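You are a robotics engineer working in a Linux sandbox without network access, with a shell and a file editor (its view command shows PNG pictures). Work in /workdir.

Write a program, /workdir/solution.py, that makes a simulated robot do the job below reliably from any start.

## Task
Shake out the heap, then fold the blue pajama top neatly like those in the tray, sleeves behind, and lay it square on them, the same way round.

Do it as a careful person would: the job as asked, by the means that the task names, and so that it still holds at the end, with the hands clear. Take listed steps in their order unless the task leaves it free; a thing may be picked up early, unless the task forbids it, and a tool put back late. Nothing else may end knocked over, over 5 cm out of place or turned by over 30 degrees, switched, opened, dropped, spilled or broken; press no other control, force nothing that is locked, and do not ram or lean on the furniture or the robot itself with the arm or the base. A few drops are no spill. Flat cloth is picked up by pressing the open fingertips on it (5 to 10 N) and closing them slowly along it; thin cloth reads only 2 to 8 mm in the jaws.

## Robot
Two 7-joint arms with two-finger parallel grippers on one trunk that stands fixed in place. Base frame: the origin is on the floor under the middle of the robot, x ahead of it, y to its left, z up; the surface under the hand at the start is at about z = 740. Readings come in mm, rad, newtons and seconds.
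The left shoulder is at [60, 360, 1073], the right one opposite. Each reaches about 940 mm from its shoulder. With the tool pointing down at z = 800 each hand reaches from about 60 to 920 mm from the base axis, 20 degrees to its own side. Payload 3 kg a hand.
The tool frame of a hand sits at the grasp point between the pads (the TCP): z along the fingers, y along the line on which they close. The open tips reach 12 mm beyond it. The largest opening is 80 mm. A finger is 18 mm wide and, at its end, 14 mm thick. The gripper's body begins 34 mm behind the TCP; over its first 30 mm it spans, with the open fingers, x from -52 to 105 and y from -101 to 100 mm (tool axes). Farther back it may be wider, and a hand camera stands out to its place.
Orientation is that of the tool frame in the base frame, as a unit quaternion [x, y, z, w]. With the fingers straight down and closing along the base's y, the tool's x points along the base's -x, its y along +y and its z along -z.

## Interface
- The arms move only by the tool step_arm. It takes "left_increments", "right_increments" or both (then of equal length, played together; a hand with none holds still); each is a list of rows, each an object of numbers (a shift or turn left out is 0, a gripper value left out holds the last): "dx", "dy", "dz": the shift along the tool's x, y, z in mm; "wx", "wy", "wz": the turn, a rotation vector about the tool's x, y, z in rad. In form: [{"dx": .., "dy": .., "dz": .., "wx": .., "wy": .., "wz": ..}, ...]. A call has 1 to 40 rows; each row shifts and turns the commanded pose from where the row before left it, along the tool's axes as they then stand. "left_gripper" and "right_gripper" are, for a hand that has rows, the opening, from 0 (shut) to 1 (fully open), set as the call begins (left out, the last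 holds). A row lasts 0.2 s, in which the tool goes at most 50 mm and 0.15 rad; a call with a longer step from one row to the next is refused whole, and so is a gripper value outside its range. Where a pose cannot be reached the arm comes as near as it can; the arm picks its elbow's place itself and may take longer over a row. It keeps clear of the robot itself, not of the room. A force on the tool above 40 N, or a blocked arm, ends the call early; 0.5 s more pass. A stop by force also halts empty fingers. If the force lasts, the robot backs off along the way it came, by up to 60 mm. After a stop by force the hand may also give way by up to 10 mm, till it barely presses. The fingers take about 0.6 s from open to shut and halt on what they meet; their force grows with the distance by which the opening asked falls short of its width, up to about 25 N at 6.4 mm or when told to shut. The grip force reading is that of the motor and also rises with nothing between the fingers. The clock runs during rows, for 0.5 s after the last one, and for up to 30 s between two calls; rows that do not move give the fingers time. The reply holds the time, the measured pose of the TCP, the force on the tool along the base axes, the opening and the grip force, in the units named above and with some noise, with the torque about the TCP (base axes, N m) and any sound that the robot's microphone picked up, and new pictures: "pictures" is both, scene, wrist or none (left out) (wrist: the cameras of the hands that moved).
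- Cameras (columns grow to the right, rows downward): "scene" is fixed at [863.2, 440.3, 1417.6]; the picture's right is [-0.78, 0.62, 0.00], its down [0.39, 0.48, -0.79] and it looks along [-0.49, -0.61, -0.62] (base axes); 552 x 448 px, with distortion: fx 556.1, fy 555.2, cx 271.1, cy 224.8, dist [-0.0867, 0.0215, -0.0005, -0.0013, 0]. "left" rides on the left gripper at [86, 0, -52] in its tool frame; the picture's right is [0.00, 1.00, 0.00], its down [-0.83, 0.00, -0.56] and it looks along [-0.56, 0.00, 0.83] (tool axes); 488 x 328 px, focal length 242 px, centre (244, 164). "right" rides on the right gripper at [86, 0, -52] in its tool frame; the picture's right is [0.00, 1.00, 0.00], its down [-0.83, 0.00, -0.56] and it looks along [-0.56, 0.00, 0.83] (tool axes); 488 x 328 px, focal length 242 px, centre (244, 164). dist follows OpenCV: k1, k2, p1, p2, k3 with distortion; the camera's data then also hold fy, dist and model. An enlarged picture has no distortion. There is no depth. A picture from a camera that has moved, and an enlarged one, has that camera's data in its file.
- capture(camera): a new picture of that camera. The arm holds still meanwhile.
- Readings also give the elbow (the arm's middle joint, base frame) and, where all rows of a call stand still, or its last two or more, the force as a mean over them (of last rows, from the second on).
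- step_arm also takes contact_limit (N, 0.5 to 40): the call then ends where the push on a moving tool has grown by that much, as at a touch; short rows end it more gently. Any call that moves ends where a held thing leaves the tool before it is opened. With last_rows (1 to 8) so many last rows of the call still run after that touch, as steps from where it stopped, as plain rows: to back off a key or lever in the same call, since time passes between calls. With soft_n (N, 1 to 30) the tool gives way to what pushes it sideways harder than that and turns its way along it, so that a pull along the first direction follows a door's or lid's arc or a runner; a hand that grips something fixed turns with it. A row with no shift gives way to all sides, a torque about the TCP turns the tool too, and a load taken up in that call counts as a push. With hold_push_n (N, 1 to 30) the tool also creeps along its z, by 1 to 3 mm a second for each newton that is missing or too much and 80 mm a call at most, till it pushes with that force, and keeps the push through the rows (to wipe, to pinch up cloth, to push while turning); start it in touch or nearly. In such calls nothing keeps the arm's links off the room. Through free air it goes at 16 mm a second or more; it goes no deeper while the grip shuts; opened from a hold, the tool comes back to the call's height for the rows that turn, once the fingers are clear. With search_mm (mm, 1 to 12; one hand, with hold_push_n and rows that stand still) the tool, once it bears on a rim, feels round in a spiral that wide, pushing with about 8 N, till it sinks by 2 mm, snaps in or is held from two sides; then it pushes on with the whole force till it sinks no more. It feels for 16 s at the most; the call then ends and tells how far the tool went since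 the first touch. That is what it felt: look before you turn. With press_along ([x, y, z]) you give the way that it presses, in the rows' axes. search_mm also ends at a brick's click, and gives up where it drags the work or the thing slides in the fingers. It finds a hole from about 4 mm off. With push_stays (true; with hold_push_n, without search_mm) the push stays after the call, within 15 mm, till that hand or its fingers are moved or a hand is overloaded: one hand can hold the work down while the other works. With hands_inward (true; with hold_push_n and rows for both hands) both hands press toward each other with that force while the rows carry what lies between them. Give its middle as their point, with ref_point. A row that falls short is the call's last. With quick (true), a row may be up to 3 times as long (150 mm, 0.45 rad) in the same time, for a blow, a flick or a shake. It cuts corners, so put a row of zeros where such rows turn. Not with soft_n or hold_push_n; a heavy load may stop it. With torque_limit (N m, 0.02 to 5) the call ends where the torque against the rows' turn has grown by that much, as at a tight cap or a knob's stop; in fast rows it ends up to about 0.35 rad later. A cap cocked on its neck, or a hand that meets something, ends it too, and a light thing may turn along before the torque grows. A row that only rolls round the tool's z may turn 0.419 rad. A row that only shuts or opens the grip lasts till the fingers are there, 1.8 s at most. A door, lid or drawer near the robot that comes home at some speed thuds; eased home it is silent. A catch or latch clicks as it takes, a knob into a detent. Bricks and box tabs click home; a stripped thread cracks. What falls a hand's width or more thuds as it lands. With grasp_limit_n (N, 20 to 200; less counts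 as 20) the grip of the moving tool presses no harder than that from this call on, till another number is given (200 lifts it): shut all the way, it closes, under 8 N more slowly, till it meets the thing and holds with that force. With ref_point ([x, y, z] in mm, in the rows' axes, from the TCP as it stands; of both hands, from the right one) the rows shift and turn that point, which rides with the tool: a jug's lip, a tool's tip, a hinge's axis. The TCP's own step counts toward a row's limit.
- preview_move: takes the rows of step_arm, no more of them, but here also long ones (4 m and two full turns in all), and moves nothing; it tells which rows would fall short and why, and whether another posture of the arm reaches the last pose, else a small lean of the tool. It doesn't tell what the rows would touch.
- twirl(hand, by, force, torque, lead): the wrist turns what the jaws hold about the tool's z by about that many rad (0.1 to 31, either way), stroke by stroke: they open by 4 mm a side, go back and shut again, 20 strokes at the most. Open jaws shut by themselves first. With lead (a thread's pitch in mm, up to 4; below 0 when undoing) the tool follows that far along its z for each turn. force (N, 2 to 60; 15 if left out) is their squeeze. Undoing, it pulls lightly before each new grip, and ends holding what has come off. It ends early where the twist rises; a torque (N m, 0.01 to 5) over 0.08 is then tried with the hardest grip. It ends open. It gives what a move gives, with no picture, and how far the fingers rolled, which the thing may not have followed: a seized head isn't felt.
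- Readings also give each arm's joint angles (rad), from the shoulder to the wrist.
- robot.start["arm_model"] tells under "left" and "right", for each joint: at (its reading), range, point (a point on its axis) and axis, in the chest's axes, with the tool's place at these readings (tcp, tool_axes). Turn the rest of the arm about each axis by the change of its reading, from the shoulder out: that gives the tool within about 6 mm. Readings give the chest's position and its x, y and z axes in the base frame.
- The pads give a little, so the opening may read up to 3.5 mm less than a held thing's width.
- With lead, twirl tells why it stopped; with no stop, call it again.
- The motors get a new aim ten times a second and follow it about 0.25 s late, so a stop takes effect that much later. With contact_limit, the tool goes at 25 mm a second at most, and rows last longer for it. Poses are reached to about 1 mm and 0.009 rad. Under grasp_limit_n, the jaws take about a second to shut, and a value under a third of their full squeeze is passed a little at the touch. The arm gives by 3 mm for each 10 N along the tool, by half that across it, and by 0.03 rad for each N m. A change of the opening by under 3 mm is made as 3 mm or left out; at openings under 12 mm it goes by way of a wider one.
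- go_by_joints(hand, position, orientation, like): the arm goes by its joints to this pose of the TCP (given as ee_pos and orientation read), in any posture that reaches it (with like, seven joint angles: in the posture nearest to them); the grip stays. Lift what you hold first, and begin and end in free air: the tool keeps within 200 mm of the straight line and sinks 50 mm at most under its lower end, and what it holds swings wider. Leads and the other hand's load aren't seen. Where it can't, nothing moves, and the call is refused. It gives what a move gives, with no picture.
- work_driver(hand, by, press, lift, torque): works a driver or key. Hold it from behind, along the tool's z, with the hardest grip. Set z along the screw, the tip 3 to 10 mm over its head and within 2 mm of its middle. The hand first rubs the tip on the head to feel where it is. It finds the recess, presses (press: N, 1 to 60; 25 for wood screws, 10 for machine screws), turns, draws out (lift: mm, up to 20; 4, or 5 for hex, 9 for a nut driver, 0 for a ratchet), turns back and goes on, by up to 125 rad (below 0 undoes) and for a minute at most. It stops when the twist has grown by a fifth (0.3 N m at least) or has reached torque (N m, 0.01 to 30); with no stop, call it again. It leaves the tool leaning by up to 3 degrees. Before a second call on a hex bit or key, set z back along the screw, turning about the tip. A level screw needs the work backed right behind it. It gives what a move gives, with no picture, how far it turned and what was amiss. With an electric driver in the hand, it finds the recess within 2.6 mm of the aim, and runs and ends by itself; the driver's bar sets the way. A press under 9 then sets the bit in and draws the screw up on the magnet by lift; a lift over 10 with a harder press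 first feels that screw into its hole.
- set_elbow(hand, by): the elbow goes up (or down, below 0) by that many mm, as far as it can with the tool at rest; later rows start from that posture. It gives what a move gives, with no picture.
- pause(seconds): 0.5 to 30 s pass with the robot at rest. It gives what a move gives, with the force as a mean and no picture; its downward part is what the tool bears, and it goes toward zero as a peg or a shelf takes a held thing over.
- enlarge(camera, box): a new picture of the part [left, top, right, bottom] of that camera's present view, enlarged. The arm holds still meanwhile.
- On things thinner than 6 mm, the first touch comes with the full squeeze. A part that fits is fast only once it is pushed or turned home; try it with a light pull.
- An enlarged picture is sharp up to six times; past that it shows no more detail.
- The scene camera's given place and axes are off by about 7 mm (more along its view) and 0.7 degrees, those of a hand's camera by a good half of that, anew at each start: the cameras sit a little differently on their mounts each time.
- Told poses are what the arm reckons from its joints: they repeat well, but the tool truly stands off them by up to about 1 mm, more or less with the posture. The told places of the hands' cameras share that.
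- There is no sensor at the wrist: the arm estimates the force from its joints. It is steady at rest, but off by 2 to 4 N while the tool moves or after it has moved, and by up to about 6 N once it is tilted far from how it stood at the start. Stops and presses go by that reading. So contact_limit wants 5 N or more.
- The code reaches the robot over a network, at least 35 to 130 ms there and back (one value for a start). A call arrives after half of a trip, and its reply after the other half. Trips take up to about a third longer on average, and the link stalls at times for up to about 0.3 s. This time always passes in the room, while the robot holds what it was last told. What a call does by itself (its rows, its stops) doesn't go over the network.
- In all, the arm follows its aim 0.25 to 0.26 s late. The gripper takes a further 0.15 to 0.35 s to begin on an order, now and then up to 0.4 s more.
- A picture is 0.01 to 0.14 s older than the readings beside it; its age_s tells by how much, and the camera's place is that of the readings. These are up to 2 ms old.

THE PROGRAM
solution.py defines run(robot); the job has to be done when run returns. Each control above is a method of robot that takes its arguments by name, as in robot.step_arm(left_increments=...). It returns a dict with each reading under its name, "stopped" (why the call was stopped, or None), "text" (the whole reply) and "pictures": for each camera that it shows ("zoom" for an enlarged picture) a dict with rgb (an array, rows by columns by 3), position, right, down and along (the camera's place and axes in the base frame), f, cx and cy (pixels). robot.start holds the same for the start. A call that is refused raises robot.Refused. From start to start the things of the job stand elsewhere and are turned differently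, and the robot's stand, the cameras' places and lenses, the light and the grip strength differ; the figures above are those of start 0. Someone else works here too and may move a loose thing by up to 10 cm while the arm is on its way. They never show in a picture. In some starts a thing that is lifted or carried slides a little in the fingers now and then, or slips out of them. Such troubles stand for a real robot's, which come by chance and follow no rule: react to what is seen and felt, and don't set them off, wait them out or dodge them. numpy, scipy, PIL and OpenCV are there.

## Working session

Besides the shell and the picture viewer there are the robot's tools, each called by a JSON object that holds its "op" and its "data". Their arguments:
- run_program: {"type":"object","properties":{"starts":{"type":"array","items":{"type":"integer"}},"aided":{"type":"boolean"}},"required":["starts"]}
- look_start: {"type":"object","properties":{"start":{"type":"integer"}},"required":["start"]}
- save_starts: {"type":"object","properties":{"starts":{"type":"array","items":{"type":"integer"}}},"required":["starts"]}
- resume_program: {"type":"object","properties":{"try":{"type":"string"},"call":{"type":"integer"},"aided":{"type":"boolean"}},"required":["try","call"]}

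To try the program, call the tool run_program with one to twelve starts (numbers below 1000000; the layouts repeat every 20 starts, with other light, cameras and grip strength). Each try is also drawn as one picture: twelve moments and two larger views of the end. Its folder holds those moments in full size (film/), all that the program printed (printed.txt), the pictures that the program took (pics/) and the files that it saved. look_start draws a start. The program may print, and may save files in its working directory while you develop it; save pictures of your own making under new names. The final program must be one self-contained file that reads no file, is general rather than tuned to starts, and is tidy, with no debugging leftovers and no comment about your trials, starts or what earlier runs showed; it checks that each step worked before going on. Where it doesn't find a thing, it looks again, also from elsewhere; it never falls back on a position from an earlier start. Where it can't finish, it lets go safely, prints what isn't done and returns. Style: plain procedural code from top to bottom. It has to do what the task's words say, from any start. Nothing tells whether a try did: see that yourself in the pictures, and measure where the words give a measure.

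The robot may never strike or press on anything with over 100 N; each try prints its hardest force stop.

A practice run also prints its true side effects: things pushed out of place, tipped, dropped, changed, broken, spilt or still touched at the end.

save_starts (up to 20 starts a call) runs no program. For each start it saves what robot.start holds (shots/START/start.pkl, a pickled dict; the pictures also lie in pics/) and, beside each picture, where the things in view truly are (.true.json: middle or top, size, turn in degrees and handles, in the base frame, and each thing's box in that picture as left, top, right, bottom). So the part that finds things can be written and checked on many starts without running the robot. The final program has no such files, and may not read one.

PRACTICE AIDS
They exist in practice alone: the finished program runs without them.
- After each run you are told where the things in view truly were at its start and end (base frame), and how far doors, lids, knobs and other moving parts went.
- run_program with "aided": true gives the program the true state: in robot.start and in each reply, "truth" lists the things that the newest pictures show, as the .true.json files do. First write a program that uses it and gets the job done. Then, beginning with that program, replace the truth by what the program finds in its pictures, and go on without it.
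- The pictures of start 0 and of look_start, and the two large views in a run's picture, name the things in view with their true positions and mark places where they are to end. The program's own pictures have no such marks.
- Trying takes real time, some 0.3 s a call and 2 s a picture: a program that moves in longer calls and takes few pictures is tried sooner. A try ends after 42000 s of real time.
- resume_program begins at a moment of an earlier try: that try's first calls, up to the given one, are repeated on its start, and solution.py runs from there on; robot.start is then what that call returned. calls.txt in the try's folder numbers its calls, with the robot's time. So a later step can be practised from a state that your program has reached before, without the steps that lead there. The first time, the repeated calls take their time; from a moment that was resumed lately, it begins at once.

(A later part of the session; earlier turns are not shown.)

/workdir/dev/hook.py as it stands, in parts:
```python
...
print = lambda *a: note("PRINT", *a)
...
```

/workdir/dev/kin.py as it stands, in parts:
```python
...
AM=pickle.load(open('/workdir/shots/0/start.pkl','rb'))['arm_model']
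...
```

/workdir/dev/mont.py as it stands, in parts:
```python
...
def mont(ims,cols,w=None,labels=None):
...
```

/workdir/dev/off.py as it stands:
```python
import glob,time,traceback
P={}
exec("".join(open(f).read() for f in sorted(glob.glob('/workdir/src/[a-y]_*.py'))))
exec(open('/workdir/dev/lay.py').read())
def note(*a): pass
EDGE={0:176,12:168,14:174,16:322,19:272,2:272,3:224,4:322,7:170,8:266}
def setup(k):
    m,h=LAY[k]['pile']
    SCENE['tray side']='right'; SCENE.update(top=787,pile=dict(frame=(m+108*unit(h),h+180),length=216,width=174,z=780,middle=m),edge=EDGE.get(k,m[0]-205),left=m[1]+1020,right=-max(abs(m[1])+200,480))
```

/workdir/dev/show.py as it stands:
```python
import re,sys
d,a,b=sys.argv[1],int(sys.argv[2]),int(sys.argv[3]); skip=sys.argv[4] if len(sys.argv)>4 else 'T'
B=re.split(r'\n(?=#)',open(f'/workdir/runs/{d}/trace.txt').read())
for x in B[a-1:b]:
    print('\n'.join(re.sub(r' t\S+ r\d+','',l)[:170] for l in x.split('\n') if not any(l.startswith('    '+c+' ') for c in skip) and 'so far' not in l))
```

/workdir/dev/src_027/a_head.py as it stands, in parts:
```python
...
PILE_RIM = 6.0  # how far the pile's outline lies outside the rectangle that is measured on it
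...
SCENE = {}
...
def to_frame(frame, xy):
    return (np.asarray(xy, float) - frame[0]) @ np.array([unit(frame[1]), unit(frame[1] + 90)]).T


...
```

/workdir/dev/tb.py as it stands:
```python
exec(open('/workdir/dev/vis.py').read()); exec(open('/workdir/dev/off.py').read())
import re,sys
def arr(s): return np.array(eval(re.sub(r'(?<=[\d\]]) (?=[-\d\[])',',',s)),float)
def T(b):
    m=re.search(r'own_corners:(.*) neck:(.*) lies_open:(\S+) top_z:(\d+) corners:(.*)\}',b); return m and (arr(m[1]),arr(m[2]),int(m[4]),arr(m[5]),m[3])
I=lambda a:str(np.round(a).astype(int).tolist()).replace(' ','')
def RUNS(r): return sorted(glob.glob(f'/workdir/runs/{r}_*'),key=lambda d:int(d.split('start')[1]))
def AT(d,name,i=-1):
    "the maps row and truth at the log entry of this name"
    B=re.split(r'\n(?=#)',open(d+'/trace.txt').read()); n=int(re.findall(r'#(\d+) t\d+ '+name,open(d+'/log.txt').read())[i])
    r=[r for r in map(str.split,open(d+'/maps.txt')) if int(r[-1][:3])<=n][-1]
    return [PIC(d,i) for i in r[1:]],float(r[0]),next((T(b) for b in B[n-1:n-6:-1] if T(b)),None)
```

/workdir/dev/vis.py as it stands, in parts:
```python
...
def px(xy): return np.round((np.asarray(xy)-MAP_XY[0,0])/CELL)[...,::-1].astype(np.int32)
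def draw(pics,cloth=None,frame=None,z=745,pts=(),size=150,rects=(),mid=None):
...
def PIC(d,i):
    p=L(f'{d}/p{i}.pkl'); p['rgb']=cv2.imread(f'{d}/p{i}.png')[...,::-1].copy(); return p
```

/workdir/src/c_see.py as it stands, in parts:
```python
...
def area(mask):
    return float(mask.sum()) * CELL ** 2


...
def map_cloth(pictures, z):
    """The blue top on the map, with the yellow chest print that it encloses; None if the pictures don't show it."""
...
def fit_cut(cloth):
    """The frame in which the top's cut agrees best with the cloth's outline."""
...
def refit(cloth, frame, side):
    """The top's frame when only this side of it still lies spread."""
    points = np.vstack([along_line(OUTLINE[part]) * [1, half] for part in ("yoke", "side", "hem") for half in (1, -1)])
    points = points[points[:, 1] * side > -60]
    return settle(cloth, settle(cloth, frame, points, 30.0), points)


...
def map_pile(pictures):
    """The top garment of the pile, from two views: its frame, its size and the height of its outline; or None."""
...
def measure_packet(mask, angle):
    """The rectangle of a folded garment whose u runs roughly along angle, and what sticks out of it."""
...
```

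View /tmp/m.png

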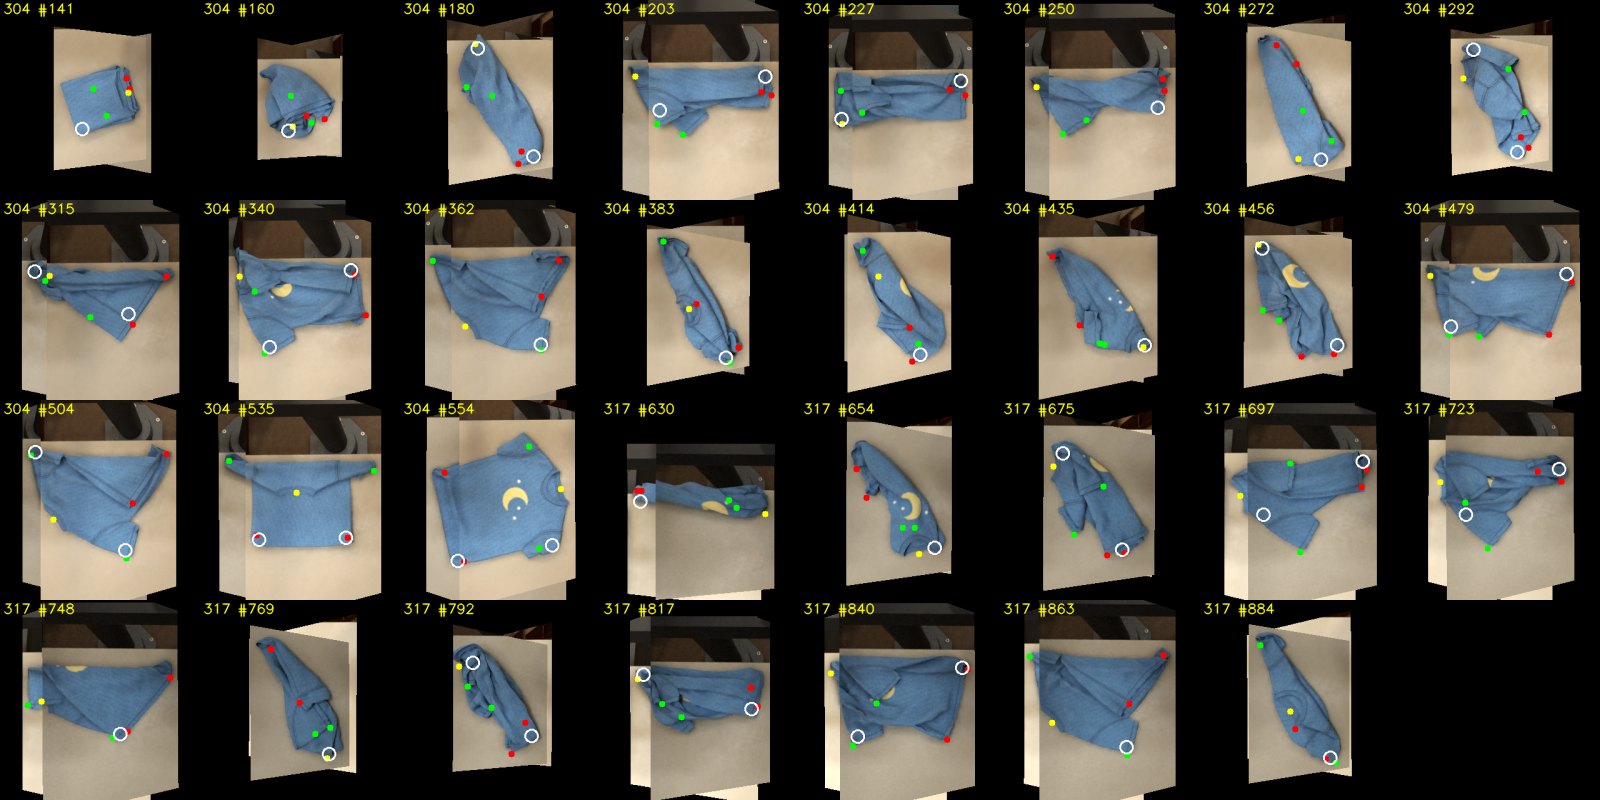

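```bash
cd /workdir && python3 dev/states.py 031 301:0:700 317:170:520
```

```text
(no output)
```

View /tmp/m.png

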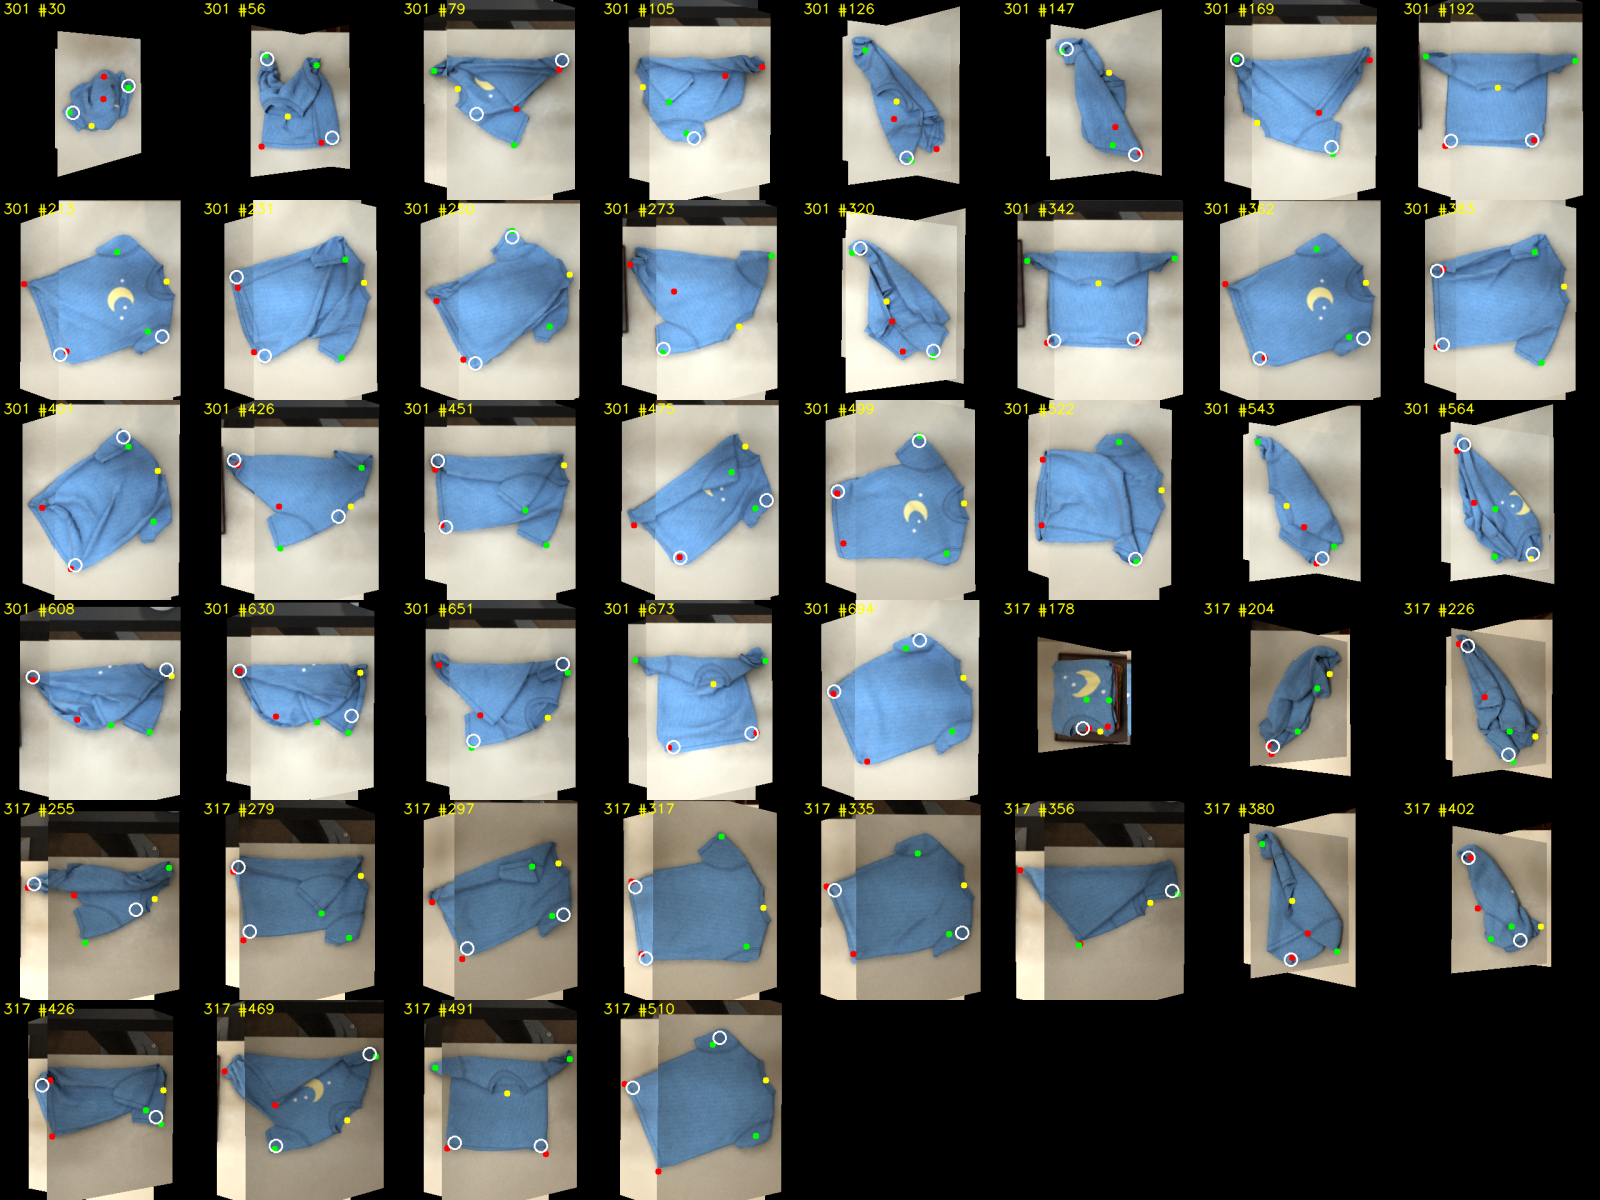

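```bash
cd /workdir && python3 dev/show.py 031_start301 39 49; python3 - <<'E'
exec(open('/workdir/dev/tb.py').read())
for d in RUNS('031')+RUNS('025'):
    B=re.split(r'\n(?=#)',open(d+'/trace.txt').read()); o=d[-3:]; last=-9
    for i,b in enumerate(B):
        if 'contact_limit' in b.split('\n')[0]:
            y=[eval(re.search(r'^\s+%s (\[.*?\]) F'%h,b,re.M)[1])[1] for h in 'lr']; o+=(' ' if i-last>6 else '>')+'%d'%((y[0]-y[1])/2); last=i
    print(o)
E
```

```text
#39 step_arm 3 {hold_push_n:6} stop=None
    l [613.3, 254.8, 763.7] F[-0.20 0.50 0] gap 49.9 0.0 q[0.1, 0.6, 0.1, 2.1, -0.1, 0.4, -1.0] el[303 324 1289]
    r [699.3, 73.8, 762.6] F[-1.70 -2.60 -0.70] gap 49.9 0.0 q[0.4, 1.1, 0.2, 1.1, -0.0, 0.8, -1.3] el[344 -210 1134]
#40 step_arm 3 {hold_push_n:6} stop=None
    l [613.7, 254.8, 757.2] F[-0.60 1.10 3] gap 49.9 0.1 q[0.1, 0.6, 0.1, 2.1, -0.1, 0.4, -1.0] el[306 324 1285]
    r [698.8, 75.6, 755.3] F[0.50 -2.40 -2.60] gap 49.9 0.2 q[0.4, 1.1, 0.2, 1.1, -0.0, 0.8, -1.3] el[344 -209 1129]
#41 step_arm 3 {hold_push_n:6} stop=None
    l [614.1, 254.5, 756.7] F[-0.80 1.30 6] gap 49.9 0.0 q[0.1, 0.6, 0.1, 2.1, -0.1, 0.4, -1.0] el[307 324 1284]
    r [700.1, 76.7, 754.0] F[-1.80 -1.80 7] gap 49.9 0.1 q[0.4, 1.2, 0.2, 1.1, -0.0, 0.8, -1.3] el[344 -208 1126]
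#42 step_arm 1 {hold_push_n:6 left_gripper:0 right_gripper:0} stop=None
    l [614.0, 254.6, 756.9] F[-0.70 1.00 5] gap 4.3 41.8 q[0.1, 0.6, 0.1, 2.1, -0.1, 0.4, -1.0] el[306 324 1284]
    r [699.6, 76.8, 754.2] F[-0.10 -0.40 6] gap 4.9 42.1 q[0.4, 1.2, 0.2, 1.1, -0.0, 0.8, -1.3] el[344 -208 1125]
#43 step_arm 14 {left_gripper:0 right_gripper:0} stop=None
    l [560.9, 253.8, 1167.7] F[1.10 0.40 -0.90] gap 4.3 41.9 q[0.1, -0.2, 0.1, 2.0, 0.0, 1.3, -1.4] el[91 347 1398]
    r [557.9, 65.8, 1165.7] F[-2.50 0 -4] gap 4.6 41.9 q[0.5, 0.3, 0.2, 1.4, -0.1, 1.4, -0.8] el[203 -258 1348]
#44 set_elbow 0 {hand:right by:200} stop=None
    l [561.0, 253.9, 1167.6] F[1.20 0.50 -0.90] gap 4.3 42.3 q[0.1, -0.2, 0.1, 2.0, 0.0, 1.3, -1.4] el[91 347 1398]
    r [558.2, 65.7, 1165.6] F[-2.40 -0.70 -4] gap 4.6 41.3 q[0.5, 0.3, 0.2, 1.4, -0.1, 1.4, -0.8] el[203 -258 1348]
    ! right hand out of reach, approached as far as the arm can: row 1
#45 step_arm 19 {contact_limit:5} stop=stopped in row 2 (right hand): the force on the tool changed by as much as was asked; the commanded pose now lies on the row's line
    l [560.7, 260.5, 1167.2] F[-0.80 -0.10 -0.30] gap 4.3 41.5 q[0.1, -0.2, 0.1, 2.0, 0.0, 1.3, -1.4] el[89 348 1398]
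    r [558.3, 58.9, 1166.0] F[-1.90 -1.60 -0.30] gap 4.6 42.0 q[0.5, 0.3, 0.2, 1.4, -0.1, 1.4, -0.8] el[200 -261 1351]
    ! stopped in row 2 (right hand): the force on the tool changed by as much as was asked; the commanded pose now lies on the row's line, as far along as the tool got
#46 step_arm 1 {left_gripper:0 right_gripper:0} stop=None
    l [560.3, 255.8, 1170.4] F[0.60 -0.10 -1.40] gap 4.3 41.7 q[0.1, -0.2, 0.1, 2.0, 0.0, 1.3, -1.4] el[90 348 1398]
    r [559.9, 64.5, 1170.5] F[-2.10 -0.30 -0.70] gap 4.6 42.0 q[0.5, 0.3, 0.2, 1.4, -0.1, 1.4, -0.8] el[204 -258 1348]
#47 set_elbow 0 {hand:right by:200} stop=None
    l [560.3, 256.0, 1170.2] F[0.60 -0.10 -1.20] gap 4.3 41.7 q[0.1, -0.2, 0.1, 2.0, 0.0, 1.3, -1.4] el[89 348 1398]
    r [559.8, 64.4, 1170.3] F[-2.10 -0.40 -0.90] gap 4.6 41.5 q[0.5, 0.3, 0.2, 1.4, -0.1, 1.4, -0.8] el[204 -258 1348]
    ! right hand out of reach, approached as far as the arm can: row 1
#48 step_arm 7 {quick:True} stop=None
    l [561.2, 256.6, 1169.1] F[2.50 0.20 -0.80] gap 4.3 41.8 q[0.1, -0.2, 0.1, 2.0, 0.0, 1.3, -1.4] el[90 348 1398]
    r [561.5, 63.8, 1168.3] F[1.30 -0.90 -2.30] gap 4.6 42.1 q[0.5, 0.3, 0.3, 1.4, -0.1, 1.4, -0.8] el[205 -258 1347]
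#49 step_arm 21 {left_gripper:0 right_gripper:0} stop=None
    l [349.6, 244.7, 770.8] F[1.00 0.20 0.30] gap 4.3 42.5 q[0.2, 0.2, 0.1, 2.8, -0.1, 0.3, -1.1] el[201 319 1365]
    r [348.7, 73.8, 771.8] F[-2.00 -0.20 -1.90] gap 4.6 42.1 q[0.8, 0.5, 0.2, 2.3, -0.3, 0.4, -0.4] el[213 -194 1309]
301 100 229 180>182 224 231 224 228 234 205 246 221 212 203 231 183>183 233 240 215 251 240
303 217 219
304 195 210 193>194 217 226 186>188 213 226 205 238 238 208 221 179>181 226 241 206
307 211 232 179>180 246 241 251
308 210 246 222 208 189>191 207 211 187>188 208 207 154>153 219 212 250
310 212 239 212 257 188 241 253 221
312 214 239 227
315 245 267 224
316 208 191>193 211 193>192 222 204 191>193 179 222 222 223 229
317 214 233 201 234 185>185 235 223 205 177 226 175>174 200 232 216 209 204 208 188>190 183>185
319 242 248 235 261 238
328 211 228 243 200 218 211 213 213 195 203 239 204 230
202 208
203 216
204 210
205 204
206 202 196 202
207 102 163>168 220
208 211
210 219
213 213
214 213
216 220
218 220
```

```bash
cd /workdir && python3 - <<'E'
exec(open('/workdir/dev/tb.py').read())
import kin
B=re.split(r'\n(?=#)',open('/workdir/runs/031_start328/trace.txt').read())
for i,b in enumerate(B):
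    if 'leant' in b: print(i+1,re.search(r'leant.*',b)[0][-12:],re.search(r'^\s+l (.*)',b,re.M)[1])
E
python3 dev/show.py 031_start328 562 568 Tr; grep 'spread\|plan' runs/031_start328/log.txt | awk -F'[# ]' '$2==551' | cut -c1-180;  python3 dev/show.py 031_start328 631 633 Tr
```

```text
569 , up to 63 N [523.3, 372.3, 1161.5] F[-1.90 0.90 0.60] gap 3.0 36.0 q[0.6, -0.3, -0.5, 2.2, -0.4, 1.3, -0.4] el[48 410 1396]
570 , up to 23 N [523.6, 371.5, 1160.8] F[-1.00 1.60 0.20] gap 3.0 36.1 q[0.6, -0.3, -0.4, 2.2, -0.4, 1.3, -0.4] el[48 410 1395]
571 , up to 27 N [523.6, 371.7, 1160.8] F[-1.50 1.40 0.20] gap 3.0 35.8 q[0.6, -0.3, -0.4, 2.2, -0.4, 1.3, -0.4] el[48 410 1395]
572 , up to 32 N [523.6, 371.5, 1160.7] F[-1.60 1.30 0.30] gap 3.0 36.2 q[0.6, -0.3, -0.4, 2.2, -0.4, 1.3, -0.4] el[48 410 1396]
573 , up to 60 N [523.6, 367.3, 1156.2] F[-1.90 0.20 0.20] gap 3.0 36.1 q[0.6, -0.3, -0.5, 2.2, -0.3, 1.3, -0.4] el[50 411 1395]
574 , up to 46 N [524.1, 366.8, 1155.9] F[-1.50 -0.30 -0.10] gap 50.0 0.1 q[0.6, -0.3, -0.5, 2.2, -0.3, 1.3, -0.5] el[50 412 1395]
575 , up to 46 N [524.4, 367.1, 1209.1] F[-1.40 -1.10 0.20] gap 50.0 0.0 q[0.6, -0.3, -0.5, 2.0, -0.3, 1.4, -0.5] el[49 410 1396]
576 , up to 32 N [546.3, 240.9, 1186.5] F[-1.50 -0.20 -0.10] gap 79.9 0.0 q[0.7, -0.2, -0.4, 2.0, -0.2, 1.4, -0.9] el[92 373 1398]
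638 , up to 40 N [568.6, 360.1, 1169.7] F[-1.10 0.10 0.50] gap 79.9 0.0 q[0.7, -0.2, -0.6, 2.0, -0.1, 1.3, -1.5] el[91 396 1396]
#562 set_elbow 0 {hand:left by:200} stop=None
    l [671.7, -14.3, 1045.6] F[-1.80 0.80 -0.50] gap 3.0 35.5 q[0.7, 0.5, -0.2, 1.6, 0.2, 1.0, -0.5] el[231 235 1322]
    ! left hand out of reach, approached as far as the arm can: row 1
#563 set_elbow 0 {hand:right by:200} stop=None
    l [671.8, -14.3, 1045.5] F[-2.20 0.30 -0.50] gap 3.0 35.9 q[0.7, 0.5, -0.2, 1.6, 0.2, 1.0, -0.5] el[230 235 1322]
    ! right hand out of reach, approached as far as the arm can: row 1
#564 step_arm 5 {left_gripper:0 right_gripper:0} stop=None
    l [651.4, 132.5, 1142.0] F[-2.40 -0.20 0.70] gap 3.0 36.1 q[0.7, 0.2, -0.3, 1.7, 0.1, 1.1, -0.4] el[176 302 1373]
#565 step_arm 2 {left_gripper:0 right_gripper:0} stop=None
    l [643.3, 189.9, 1181.0] F[-1.70 -0.50 0] gap 3.0 36.0 q[0.6, 0.1, -0.4, 1.7, -0.0, 1.3, -0.4] el[161 321 1381]
#566 step_arm 7 {quick:True} stop=None
    l [643.7, 189.8, 1179.1] F[-1.90 -0.60 0.50] gap 3.0 35.9 q[0.6, 0.1, -0.3, 1.7, -0.0, 1.3, -0.4] el[162 322 1381]
#567 step_arm 5 {left_gripper:0 right_gripper:0} stop=None
    l [532.4, 360.0, 1164.0] F[-2.20 -1.10 -0.10] gap 3.0 35.8 q[0.6, -0.3, -0.5, 2.1, -0.3, 1.3, -0.4] el[55 407 1396]
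#568 set_elbow 0 {hand:left by:200} stop=None
    l [533.1, 359.2, 1163.9] F[-2.50 -0.40 -0.40] gap 3.0 36.0 q[0.6, -0.3, -0.5, 2.1, -0.3, 1.3, -0.4] el[56 406 1396]
    ! left hand out of reach, approached as far as the arm can: row 1
#551 t728 plan 1.28 [0 0] [[686 -163 753 -65 7 -14] [423 -191 754 39 1.55 1.25]]
#551 t728 spread [[420 268] -57] [[408 146] [411 -120]]
#631 step_arm 5 {left_gripper:1.00 right_gripper:1.00} stop=None
    l [465.0, 85.7, 1035.5] F[-3 -0.50 0.10] gap 79.9 0.2 q[0.9, -0.1, -0.3, 2.3, -0.1, 1.0, -0.5] el[105 343 1396]
#632 step_arm 5 {left_gripper:1.00 right_gripper:1.00} stop=None
    l [561.0, 215.4, 1170.3] F[-1.90 0.40 0.30] gap 79.9 0.1 q[0.9, -0.1, -0.5, 1.9, -0.2, 1.4, -1.2] el[113 361 1395]
#633 set_elbow 0 {hand:left by:200} stop=None
    l [561.0, 215.4, 1170.3] F[-2.20 0.50 0.50] gap 79.9 0.1 q[0.9, -0.1, -0.5, 1.9, -0.2, 1.4, -1.2] el[113 361 1395]
    ! left hand out of reach, approached as far as the arm can: row 1
```

```bash
cd /workdir && grep -rn 'go_by_joints' dev --include=*.py | cut -c1-260 | head; grep -l go_by_joints runs/*/trace.txt | head; python3 - <<'E'
exec(open('/workdir/dev/tb.py').read())
import kin
print({k:np.round(v,2).tolist() for k,v in kin.AM['left'].items() if k in('axis','range','at')}); print({k:np.round(v,2).tolist() for k,v in kin.AM['right'].items() if k in('axis','at')})
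for d in ('031_start328','031_start308','025_start208','023_start108','023_start128'):
    B=re.split(r'\n(?=#)',open(f'/workdir/runs/{d}/trace.txt').read()); o=d
    for i,b in enumerate(B[:230]):
        if i+2<len(B) and 'capture 0 {camera:left' in B[i+1] and (m:=re.search(r'^\s+l (\[.*?\]) F.* q(\[.*?\]) el',b,re.M)) and eval(m[1])[2]>1100: o+=' %s'%eval(m[2])[2]
    print(o)
E
```

```text
dev/sim.py:70:    def go_by_joints(s,hand,**kw): return s.set_elbow(hand,0)
dev/src_012/b_move.py:175:            NOW.update(robot.go_by_joints(hand=hand, position=pose[:3].tolist(), like=[float(angle) for angle in like],
runs/010_start0/trace.txt
runs/010_start10/trace.txt
runs/010_start14/trace.txt
runs/010_start16/trace.txt
runs/010_start19/trace.txt
runs/010_start2/trace.txt
runs/010_start3/trace.txt
runs/010_start4/trace.txt
{'at': [0.09, 0.12, 0.09, 2.08, -0.01, 0.94, 0.18], 'range': [[-2.86, 2.86], [-1.73, 1.73], [-2.86, 2.86], [0.1, 3.04], [-2.86, 2.86], [-0.58, 3.12], [-3.65, 2.08]], 'axis': [[0.0, 0.0, -1.0], [0.09, 1.0, 0.0], [-0.12, 0.01, -0.99], [0.18, 0.98, -0.01], [-0.8, 0.15, 0.59], [0.18, 0.98, -0.0], [0.0, 0.0, 1.0]]}
{'at': [0.12, -0.37, 0.13, 2.37, 0.05, 1.14, 0.22], 'axis': [[0.0, 0.0, 1.0], [-0.12, 0.99, 0.0], [-0.36, -0.04, 0.93], [-0.24, 0.97, -0.05], [0.89, 0.2, -0.42], [-0.22, 0.98, 0.0], [0.0, 0.0, -1.0]]}
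031_start328 -0.3 -0.1 -0.0 0.0 0.0 0.1 0.1 0.3 0.2 -0.4 -0.3 -0.4 -0.3 -0.4 -0.3 -0.3 -0.3
031_start308 0.0 0.2 0.2 0.3 0.2 0.4 0.3 0.2 0.1 -0.2 -0.1 -0.2 -0.2
025_start208 -0.0 0.1 0.2 0.2 0.2 0.3 0.3 0.5 0.4
023_start108 -0.1 0.1 0.2 0.2 0.2 0.3 0.2 0.1 0.1
023_start128 -0.1 0.0 0.1 0.2 0.1 0.3 0.2 0.4 0.3
```

```bash
cd /workdir && sed -n 160,182p dev/src_012/b_move.py; python3 - <<'E'
exec(open('/workdir/dev/tb.py').read())
n=0
for f in sorted(glob.glob('/workdir/runs/01*/trace.txt')):
    B=re.split(r'\n(?=#)',open(f).read())
    for i,b in enumerate(B):
        if 'go_by_joints' in b.split('\n')[0]:
            n+=1
            if n%6 or n>50: continue
            h=re.search(r'hand:(\w)',b)[1]; g=lambda b:re.sub(r' F.* q',' q',(re.search(r'^\s+%s (.*)'%h,b,re.M) or [0,''])[1])
            print(f[14:26],B[i-1].split()[1],b.split()[1],g(B[i-1]),'->',g(b),re.findall(r'! (.*)',b)[:1], b.split('\n')[0].split('stop=')[1])
print(n)
E
```

```text
                note("SHORT", hand, pose_of(hand), path[-1])  # DEV
                play(robot, {h: p[:40] for h, p in rows_through([{h: p[-1] for h, p in part.items()}], step).items()}, **settings)  # DEV
            if np.linalg.norm(pose_of(hand)[:3] - path[-1][:3]) > 35:
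                raise RuntimeError(f"the {hand} hand fell short of its goal")
        paths = {hand: path[40:] for hand, path in paths.items()}


def go_to(robot, poses):
    """Take the empty hands to poses in free air, and leave the arms with their elbows up and their wrists unwound."""
    play(robot, {hand: path[:40] for hand, path in rows_through([poses], 45).items()}, grip=80)
    for hand, pose in poses.items():
        joints = NOW[hand + "_joint angles"]
        if max(abs(joints[2]), abs(joints[4])) > 0.7 or np.linalg.norm(pose_of(hand) - pose) > 10:
            bearing = np.radians(heading(pose[:2] - SHOULDER[hand][:2]))
            like = [-SIDE[hand] * bearing, 0, 0, 2.0, 0, 1.2, SIDE[hand] * (np.radians(pose[3]) - bearing)]
            NOW.update(robot.go_by_joints(hand=hand, position=pose[:3].tolist(), like=[float(angle) for angle in like],
                                          orientation=Rotation.from_matrix(tool_axes(pose)).as_quat().tolist()))


010_start19/ t49.4 t55.5 [479.2, 295.6, 1170.6] q[2.1, 0.8, -2.2, 2.2, 0.4, 1.4, -1.9] el[11 156 1323] -> [480.7, 294.8, 1170.0] q[0.3, -0.4, -0.0, 2.2, -0.2, 1.4, -1.3] el[18 375 1396] [] None
10
```

```bash
cd /workdir && python3 - <<'E'
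exec(open('/workdir/dev/tb.py').read())
for f in sorted(glob.glob('/workdir/runs/01*/trace.txt')):
    B=re.split(r'\n(?=#)',open(f).read())
    for i,b in enumerate(B):
        if 'go_by_joints' in b.split('\n')[0]:
            h=re.search(r'hand:(\w)',b)[1]; g=lambda b:re.sub(r'.* q','q',(re.search(r'^\s+%s (.*)'%h,b,re.M) or [0,''])[1])
            print(B[i-1].split()[1],b.split()[1],h,g(B[i-1]),'->',g(b),re.findall(r'! (.*)',b)[:1], b.split('\n')[0].split('stop=')[1])
E
python3 dev/show.py 031_start316 477 483 Tr | cut -c1-150; python3 dev/show.py 031_start307 508 516 Tl | cut -c1-150;  python3 dev/show.py 031_start301 990 993 Tl | cut -c1-150
```

```text
t123.1 t125.7 l q[-0.8, -0.7, 0.9, 2.2, 0.4, 1.4, -1.6] el[-6 205 1353] -> q[0.3, -0.4, 0.0, 2.2, -0.1, 1.4, -1.2] el[24 372 1397] [] None
t137.4 t139.8 l q[-0.7, -0.3, 1.0, 2.0, 0.1, 1.3, -1.4] el[73 281 1390] -> q[0.1, -0.2, 0.2, 2.0, -0.1, 1.4, -1.2] el[91 342 1398] [] None
t138.2 t140.7 l q[-0.7, -0.7, 0.9, 2.2, 0.4, 1.4, -1.6] el[-12 211 1355] -> q[0.4, -0.4, 0.0, 2.2, -0.1, 1.4, -1.2] el[27 370 1398] [] None
t74.6 t78.3 l q[-1.4, 0.6, 1.9, 1.9, -0.6, 1.5, -0.9] el[163 486 1356] -> q[0.1, -0.1, 0.1, 2.0, -0.1, 1.3, -1.3] el[96 345 1397] [] None
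t138.1 t141.9 l q[-1.5, 0.4, 2.0, 1.9, -0.5, 1.5, -1.0] el[144 453 1375] -> q[0.1, -0.1, 0.2, 2.0, -0.1, 1.3, -1.3] el[97 342 1397] [] None
t49.4 t55.5 l q[2.1, 0.8, -2.2, 2.2, 0.4, 1.4, -1.9] el[11 156 1323] -> q[0.3, -0.4, -0.0, 2.2, -0.2, 1.4, -1.3] el[18 375 1396] [] None
t137.9 t140.0 l q[-0.7, -0.2, 0.9, 2.0, 0.1, 1.3, -1.4] el[79 293 1392] -> q[0.2, -0.2, 0.2, 2.0, -0.1, 1.4, -1.2] el[91 343 1398] [] None
t169.9 t172.3 r q[0.5, 0.2, -0.9, 2.1, 0.3, 1.1, -2.2] el[183 -369 1376] -> q[-0.4, 0.1, 0.0, 2.1, 0.2, 1.1, -2.1] el[166 -406 1378] [] None
t86.7 t90.5 l q[-1.4, 0.5, 2.0, 1.9, -0.6, 1.5, -0.9] el[150 465 1369] -> q[0.1, -0.1, 0.2, 2.0, -0.1, 1.3, -1.3] el[97 342 1397] [] None
t155.4 t159.1 l q[-1.4, 0.5, 1.9, 1.9, -0.6, 1.5, -0.9] el[158 468 1365] -> q[0.1, -0.1, 0.2, 2.0, -0.1, 1.4, -1.3] el[99 341 1397] [] None
#477 step_arm 3 {} stop=None
    l [749.1, -64.6, 943.9] F[0.60 -0.50 1.00] gap 50.1 0.1 q[0.5, 1.2, 0.2, 0.5, -0.0, 1.4, -1.7] el[344 201 1105]
#478 step_arm 10 {left_gripper:1.00 right_gripper:1.00} stop=None
    l [740.5, -48.5, 957.5] F[0.10 0.70 0.90] gap 80.0 0.1 q[0.5, 1.4, 0.2, 0.1, -0.0, 1.6, -1.7] el[341 195 1051]
    ! left hand out of reach, approached as far as the arm can: row 1 (row 1: joint 4 at its end (1 is at the shoulder); short by 18.0 mm and 0.035 ra
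#479 step_arm 1 {left_gripper:0.62 right_gripper:0.62} stop=None
    l [740.4, -48.5, 957.5] F[0.10 0.80 1.00] gap 50.1 0.0 q[0.5, 1.4, 0.2, 0.1, -0.0, 1.6, -1.7] el[341 195 1050]
#480 step_arm 1 {} stop=None
    l [759.7, -32.4, 957.9] F[0.80 0.10 1.20] gap 50.1 0.0 q[0.4, 1.3, 0.2, 0.3, -0.0, 1.5, -1.7] el[349 208 1089]
#481 step_arm 10 {left_gripper:1.00 right_gripper:1.00} stop=None
    l [569.1, 270.2, 1170.3] F[2.30 -0.20 0.20] gap 80.0 0.1 q[-1.2, 1.1, 2.0, 1.9, -1.0, 1.8, -0.7] el[230 577 1248]
#482 set_elbow 0 {hand:left by:200} stop=None
    l [569.8, 268.6, 1170.2] F[1.10 0.30 -0.10] gap 80.0 0.1 q[-1.9, 0.3, 2.2, 2.0, -0.2, 1.3, -1.2] el[113 417 1390]
    ! left hand out of reach, approached as far as the arm can: row 1
#483 step_arm 3 {left_gripper:1.00 right_gripper:1.00} stop=None
    l [560.7, 166.2, 1170.1] F[-0.20 0.90 1.40] gap 80.0 0.2 q[-1.7, 0.1, 2.2, 1.9, -0.2, 1.4, -1.1] el[130 350 1392]
#508 step_arm 3 {hold_push_n:10} stop=None
    r [428.2, 47.6, 759.8] F[-2.60 -1.10 8] gap 47.6 0.1 q[-1.8, -0.6, 2.7, 2.3, 0.1, 0.0, 0.8] el[153 -126 1281]
#509 step_arm 1 {hold_push_n:10 left_gripper:0 right_gripper:0} stop=None
    r [428.7, 47.7, 759.9] F[-1.10 -0.10 8] gap 6.0 44.8 q[-1.8, -0.6, 2.7, 2.3, 0.1, 0.0, 0.7] el[153 -127 1281]
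#510 step_arm 14 {left_gripper:0 right_gripper:0} stop=None
    r [425.6, 183.7, 1059.9] F[0.80 -1.70 -3] gap 6.0 45.0 q[-1.4, -0.2, 2.4, 2.2, 0.0, 0.2, 0.8] el[96 -235 1373]
#511 step_arm 5 {left_gripper:0 right_gripper:0} stop=None
    r [434.9, 49.7, 1063.4] F[2.60 1.30 -0.90] gap 6.0 45.3 q[-1.5, 0.2, 2.3, 2.5, -0.1, 0.3, 0.4] el[119 -365 1394]
#512 step_arm 5 {left_gripper:0 right_gripper:0} stop=None
    r [449.7, -81.1, 1065.9] F[0.70 0.10 -1.00] gap 6.0 44.9 q[-1.8, 0.5, 2.3, 2.6, -0.4, 0.5, 0.2] el[98 -469 1379]
#513 step_arm 5 {left_gripper:0 right_gripper:0} stop=None
    r [467.4, -209.9, 1065.8] F[0.10 1.80 -0.50] gap 6.0 45.4 q[-2.0, 0.7, 2.3, 2.6, -0.6, 0.7, -0.2] el[53 -537 1347]
#514 set_elbow 0 {hand:right by:200} stop=None
    r [468.6, -209.7, 1066.1] F[-0.20 2.50 -0.60] gap 6.0 44.9 q[-2.4, 0.5, 2.7, 2.7, -0.1, 0.6, -0.5] el[14 -450 1383]
    ! right hand out of reach, approached as far as the arm can: row 1
#515 step_arm 5 {left_gripper:0 right_gripper:0} stop=None
    r [487.8, -335.4, 1066.1] F[-0.50 1.60 -2.10] gap 6.0 44.9 q[-2.4, 0.7, 2.4, 2.7, -0.5, 0.7, -0.9] el[-9 -510 1355]
#516 set_elbow 0 {hand:right by:200} stop=None
    r [488.4, -335.8, 1065.5] F[-0.40 4 -1.30] gap 6.0 44.9 q[-2.7, 0.6, 2.7, 2.7, -0.1, 0.6, -1.1] el[-16 -444 1379]
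    ! right hand out of reach, approached as far as the arm can: row 1
#990 step_arm 1 {left_gripper:0.62 right_gripper:0.62} stop=None
    r [493.2, -70.4, 769.1] F[-1.60 -0.70 1.00] gap 49.9 0.1 q[1.1, 0.6, -0.5, 2.4, -0.1, -0.1, 1.0] el[198 -167 1298]
#991 step_arm 5 {} stop=None
    r [468.2, -71.3, 949.4] F[-1.50 -0.20 0] gap 49.9 0.1 q[1.6, -0.0, -1.0, 2.5, -0.6, 0.4, 1.2] el[128 -327 1391]
#992 step_arm 5 {left_gripper:1.00 right_gripper:1.00} stop=None
    r [508.0, -149.1, 1034.5] F[-2.60 -0.80 -0.20] gap 80.0 0.0 q[1.5, -0.4, -1.1, 2.4, -0.6, 0.8, 0.3] el[130 -441 1381]
#993 set_elbow 0 {hand:right by:200} stop=None
    r [508.1, -148.6, 1034.7] F[-2.30 -0.20 -1.70] gap 80.0 0.1 q[1.1, -0.2, -0.7, 2.4, -0.4, 0.8, 0.2] el[101 -391 1395]
    ! right hand out of reach, approached as far as the arm can: row 1
```

```bash
cd /workdir && cat > dev/sq.py <<'E'
# sq.py RUN start:n0:n1 ... : every map in the range
exec(open('/workdir/dev/tb.py').read()); ims=[];labs=[]
for a in sys.argv[2:]:
    k,n0,n1=map(int,a.split(':')); d=f'/workdir/runs/{sys.argv[1]}_start{k}'; B=re.split(r'\n(?=#)',open(d+'/trace.txt').read())
    for r in map(str.split,open(d+'/maps.txt')):
        n=int(r[-1][:-1])
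        if not n0<=n<=n1 or r[1][-1]=='l': continue
        p=[PIC(d,j) for j in r[1:]]; c=map_cloth(p,float(r[0])); mid=(c['border'].min(0)+c['border'].max(0))/2; s=int(np.ptp(c['border'],axis=0).max()/4)+8; im=draw(p,c,None,z=float(r[0]),size=s).copy()
        at=lambda q:tuple(map(int,px(np.array(q[:2]))-px(mid)+s)); t=next((T(b) for b in B[n-1:n-6:-1] if T(b)),None)
        if t:
            for q,col in zip([*t[0],t[1]],[(0,0,255)]*2+[(0,255,0)]*2+[(0,255,255)]): cv2.circle(im,at(q),2,col,-1)
        ims.append(im); labs.append('%d #%d'%(k,n))
cv2.imwrite('/tmp/m.png',mont(ims,6,250,labs))
E
python3 dev/sq.py 031 308:400:525 312:235:318 317:505:600; grep 'carry' runs/031_start30[8]/log.txt runs/031_start312/log.txt | cut -c1-330
```

```text
runs/031_start308/log.txt:#182 t239 carry -25 {left:[601 118 753 -157 -18 -8] right:[490 52 753 32 16 10]} {left:[584 -395 1017 -98 34 -47] right:[591 -534 1023 91 2.08 14]} {left:[402 -422 815 -98 13 -19] right:[408 -557 815 91 -12 17]}
runs/031_start308/log.txt:#480 t652 carry -25 {left:[575 9 753 -179 -21 -0.67] right:[442 -6 753 13 17 4]} {left:[586 -393 1021 -96 34 -47] right:[593 -537 1027 96 -5 14]} {left:[402 -420 815 -96 13 -19] right:[406 -559 815 96 -11 16]}
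runs/031_start308/log.txt:#1350 t1819 carry -25 {left:[598 111 753 -156 -18 -8] right:[488 43 753 32 16 10]} {left:[589 -391 1017 -93 33 -47] right:[608 -529 1023 95 -10 10]} {left:[395 -420 815 -93 13 -18] right:[412 -554 815 95 -14 16]}
runs/031_start312/log.txt:#289 t432 carry -5 {left:[549 101 753 -121 -9 -14] right:[435 11 753 45 11 11]} {left:[482 -276 1032 -42 1.88 -22] right:[547 -414 1033 124 -1.92 17]} {left:[277 -379 817 -42 -0.03 -22] right:[343 -516 818 124 -8 14]}
runs/031_start312/log.txt:#530 t788 carry -5 {left:[550 110 753 -123 -9 -14] right:[439 24 753 45 12 12]} {left:[487 -276 1041 -43 1.48 -21] right:[550 -410 1041 125 1.47 21]} {left:[275 -382 817 -43 -0.92 -23] right:[339 -516 818 125 -7 15]}
```

View /tmp/m.png

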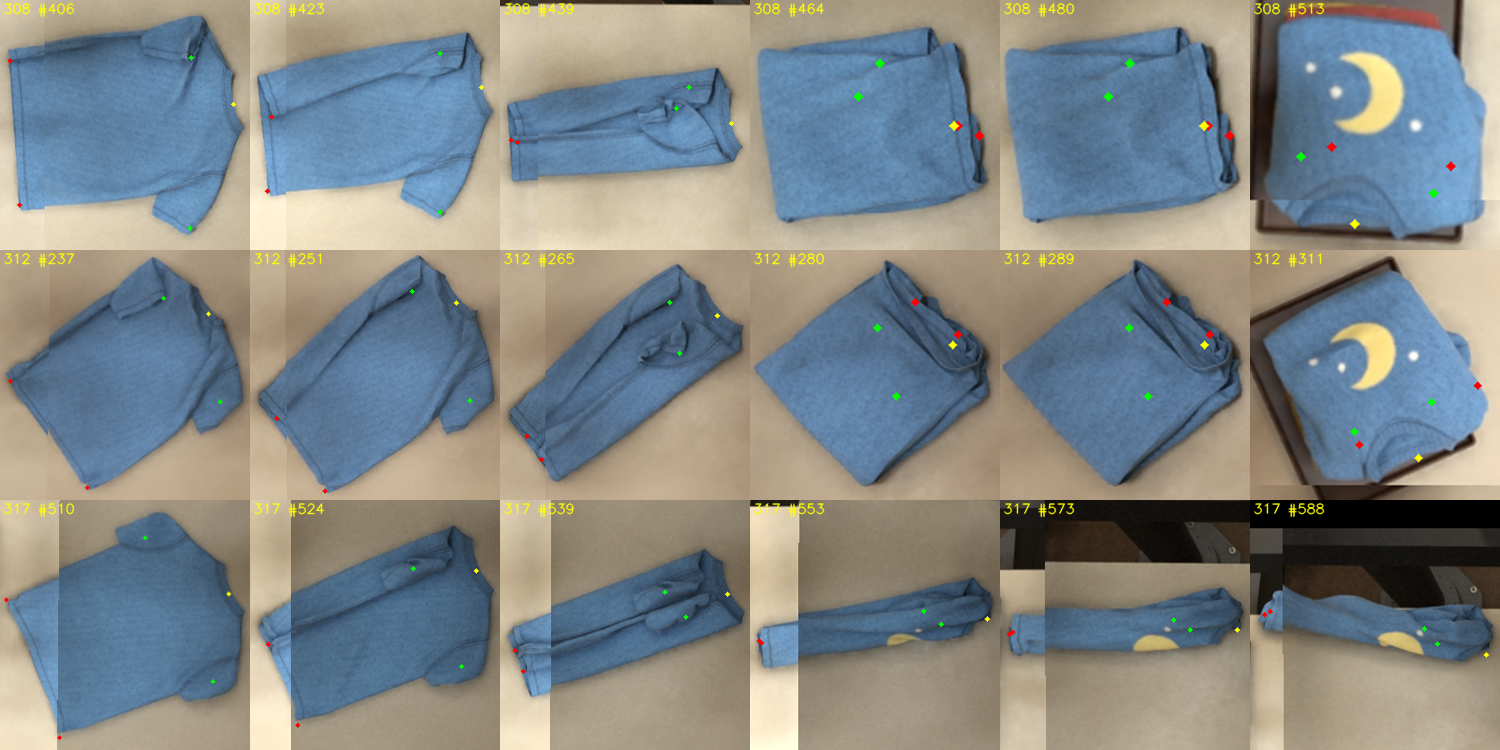

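```bash
cd /workdir && cat > dev/wid.py <<'E'
exec(open('/workdir/dev/tb.py').read())
from multiprocessing import Pool
def note(*a): pass
def one(d):
    SCENE['tray side']='right'; SCENE['pile']=dict(width=174,length=216)
    ids=sorted([f.split('/p')[-1][:-4] for f in glob.glob(d+'/p[0-9]*.pkl')],key=lambda i:(int(i[:-1]),i)); s=''.join(i[-1] for i in ids); out=[]
    for m in re.finditer(r'(zz)lrlr(zz)lrlr(zz)lrlr(zz)(?:(rr)lrzzlr((?:rr|rrrz)+)(?=l|$))?',s):
        g=lambda k,z:map_cloth([PIC(d,i) for i in ids[m.start(k):m.end(k)]],z)
        if not m[5]: continue
        c=g(1,744); f=fit_cut(c); u,v=to_frame(f,c['border']).T
        c1=g(2,744); f1=refit(c1,f,1); u1,v1=to_frame(f1,c1['border']).T
        st=measure_packet(g(3,744)['mask'],f[1]); pk=measure_packet(g(4,748)['mask'],f[1])
        pile=map_pile([PIC(d,i) for i in ids[m.start(5):m.end(5)]]); j=m.end(6)-(4 if 'z' in m[6] else 2)
        e=map_cloth([PIC(d,i) for i in ids[j:j+2]],pile['z']+15); F=(pile['middle'],pile['frame'][1]); p=measure_packet(e['mask'],F[1]); uv=to_frame(F,e['border']); size=np.array([pile['length'],pile['width']])
        o=np.r_[-uv.min(0),uv.max(0)]-np.r_[size,size]/2-PILE_RIM
        out.append((int(d.split('start')[1]),area(c['mask'])/1000,-v.min(),v.max(),-v1.min(),pile['width'],st['width'],pk['length'],pk['width'],p['length'],p['width'],p['excess'],o[1],o[3]))
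    return out
def two(d):
    ids=sorted([f.split('/p')[-1][:-4] for f in glob.glob(d+'/p[0-9]*.pkl')],key=lambda i:(int(i[:-1]),i)); return ids
_fi=re.finditer
def overl(p,s):
    p=re.compile(p)
    return [m for i in range(len(s)) if (m:=p.match(s,i))]
re.finditer=overl
A=np.array(sum(Pool(2).map(one,sum(map(RUNS,sys.argv[1:]),[])),[])); A=A[np.argsort(A[:,10])]
print('start area nearV farV half pileW strip pkL pkW L W exc o1 o3')
for r in A: print(*np.round(r).astype(int),end=' | ' )
print(); print(np.round(A.mean(0),1),np.round(A.std(0),1)); np.save('/tmp/wid.npy',A)
E
OMP_NUM_THREADS=1 python3 dev/wid.py 026 027 028 031
```

```text
start area nearV farV half pileW strip pkL pkW L W exc o1 o3
310 137 194 199 84 174 157 217 158 221 158 5 -12 -8 | 3019 141 197 200 82 173 156 215 157 239 167 6 -8 -3 | 4010 136 189 205 98 174 160 209 164 227 169 6 3 -10 | 5019 135 189 194 92 174 162 213 167 237 171 7 0 -4 | 4013 138 195 197 83 174 159 212 172 233 171 6 -6 0 | 5001 132 184 203 90 174 157 210 160 223 171 10 3 -1 | 4002 135 195 203 84 174 154 210 169 222 172 9 -3 2 | 3011 134 191 200 89 174 150 220 162 240 172 12 2 6 | 319 140 194 204 94 174 162 216 171 229 172 13 2 3 | 5027 138 207 190 101 174 158 220 174 233 173 9 1 1 | 5011 132 182 202 83 172 148 208 161 225 173 8 0 2 | 4006 133 193 199 99 172 161 222 175 222 174 7 0 3 | 3001 139 205 201 98 173 168 210 169 222 175 9 0 4 | 303 128 160 237 99 173 160 200 174 238 176 10 5 -3 | 310 139 198 201 88 174 158 218 166 226 176 8 0 3 | 308 136 201 201 90 174 152 210 160 233 176 11 -1 12 | 5036 136 197 203 93 174 164 209 171 236 176 11 4 0 | 3017 136 190 197 97 176 172 210 173 235 176 6 0 -6 | 4014 134 185 207 92 175 166 206 172 227 177 5 -1 1 | 3004 140 216 193 82 176 160 227 168 251 178 11 1 8 | 4016 139 201 196 100 175 154 228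 164 226 178 13 7 3 | 4003 137 207 198 90 174 169 214 173 240 178 14 7 11 | 5000 137 194 214 95 176 168 208 181 234 179 5 2 -2 | 4008 135 194 197 91 174 154 221 164 231 180 9 2 8 | 5033 140 205 211 85 173 166 214 172 228 181 5 2 5 | 4009 136 188 214 91 175 160 211 164 234 182 5 4 0 | 3009 141 210 204 100 174 169 213 179 241 182 10 6 6 | 3007 138 186 205 101 175 170 205 182 239 183 8 6 4 | 5017 137 214 197 97 174 168 209 177 232 183 7 8 2 | 5012 139 207 202 97 176 170 220 175 235 183 8 7 0 | 3015 137 186 211 101 174 171 216 180 234 184 4 2 3 | 3000 139 205 209 93 176 170 209 177 237 184 6 4 4 | 4018 143 203 211 91 175 174 213 179 225 184 7 5 4 | 4005 140 204 204 92 176 166 210 178 232 186 11 6 14 | 3016 141 198 206 105 175 179 230 185 223 187 7 4 8 | 3012 138 202 202 93 174 165 212 173 230 188 10 15 7 | 5007 133 172 207 92 176 169 206 176 227 188 9 11 8 | 5015 137 195 203 97 174 166 213 180 230 189 9 7 9 | 4004 138 220 200 100 177 167 207 178 233 190 2 4 2 | 312 135 225 178 91 174 159 228 182 226 191 10 7 13 | 307 140 172 243 110 177 171 224 178 226 192 8 4 6 | 3008 139 208 208 90 173 158 207 173 241 192 15 13 19 | 315 131 170 228 96 175 171 219 181 239 192 6 8 4 | 3008 134 185 199 82 174 150 209 161 234 194 9 6 14 | 5008 132 208 200 77 174 143 215 161 253 196 5 3 16 | 312 127 153 196 110 174 178 218 187 239 210 22 40 22 | 308 133 172 234 105 174 162 213 173 234 218 12 34 21 | 
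[3202.7  136.5  194.6  204.5   93.4  174.4  162.8  213.9  171.8  232.4
  181.4    8.7    4.5    4.7] [1.6719e+03 3.3000e+00 1.4500e+01 1.1500e+01 7.3000e+00 1.1000e+00
 7.8000e+00 6.4000e+00 7.6000e+00 7.1000e+00 1.0600e+01 3.3000e+00
 8.2000e+00 6.8000e+00]
```

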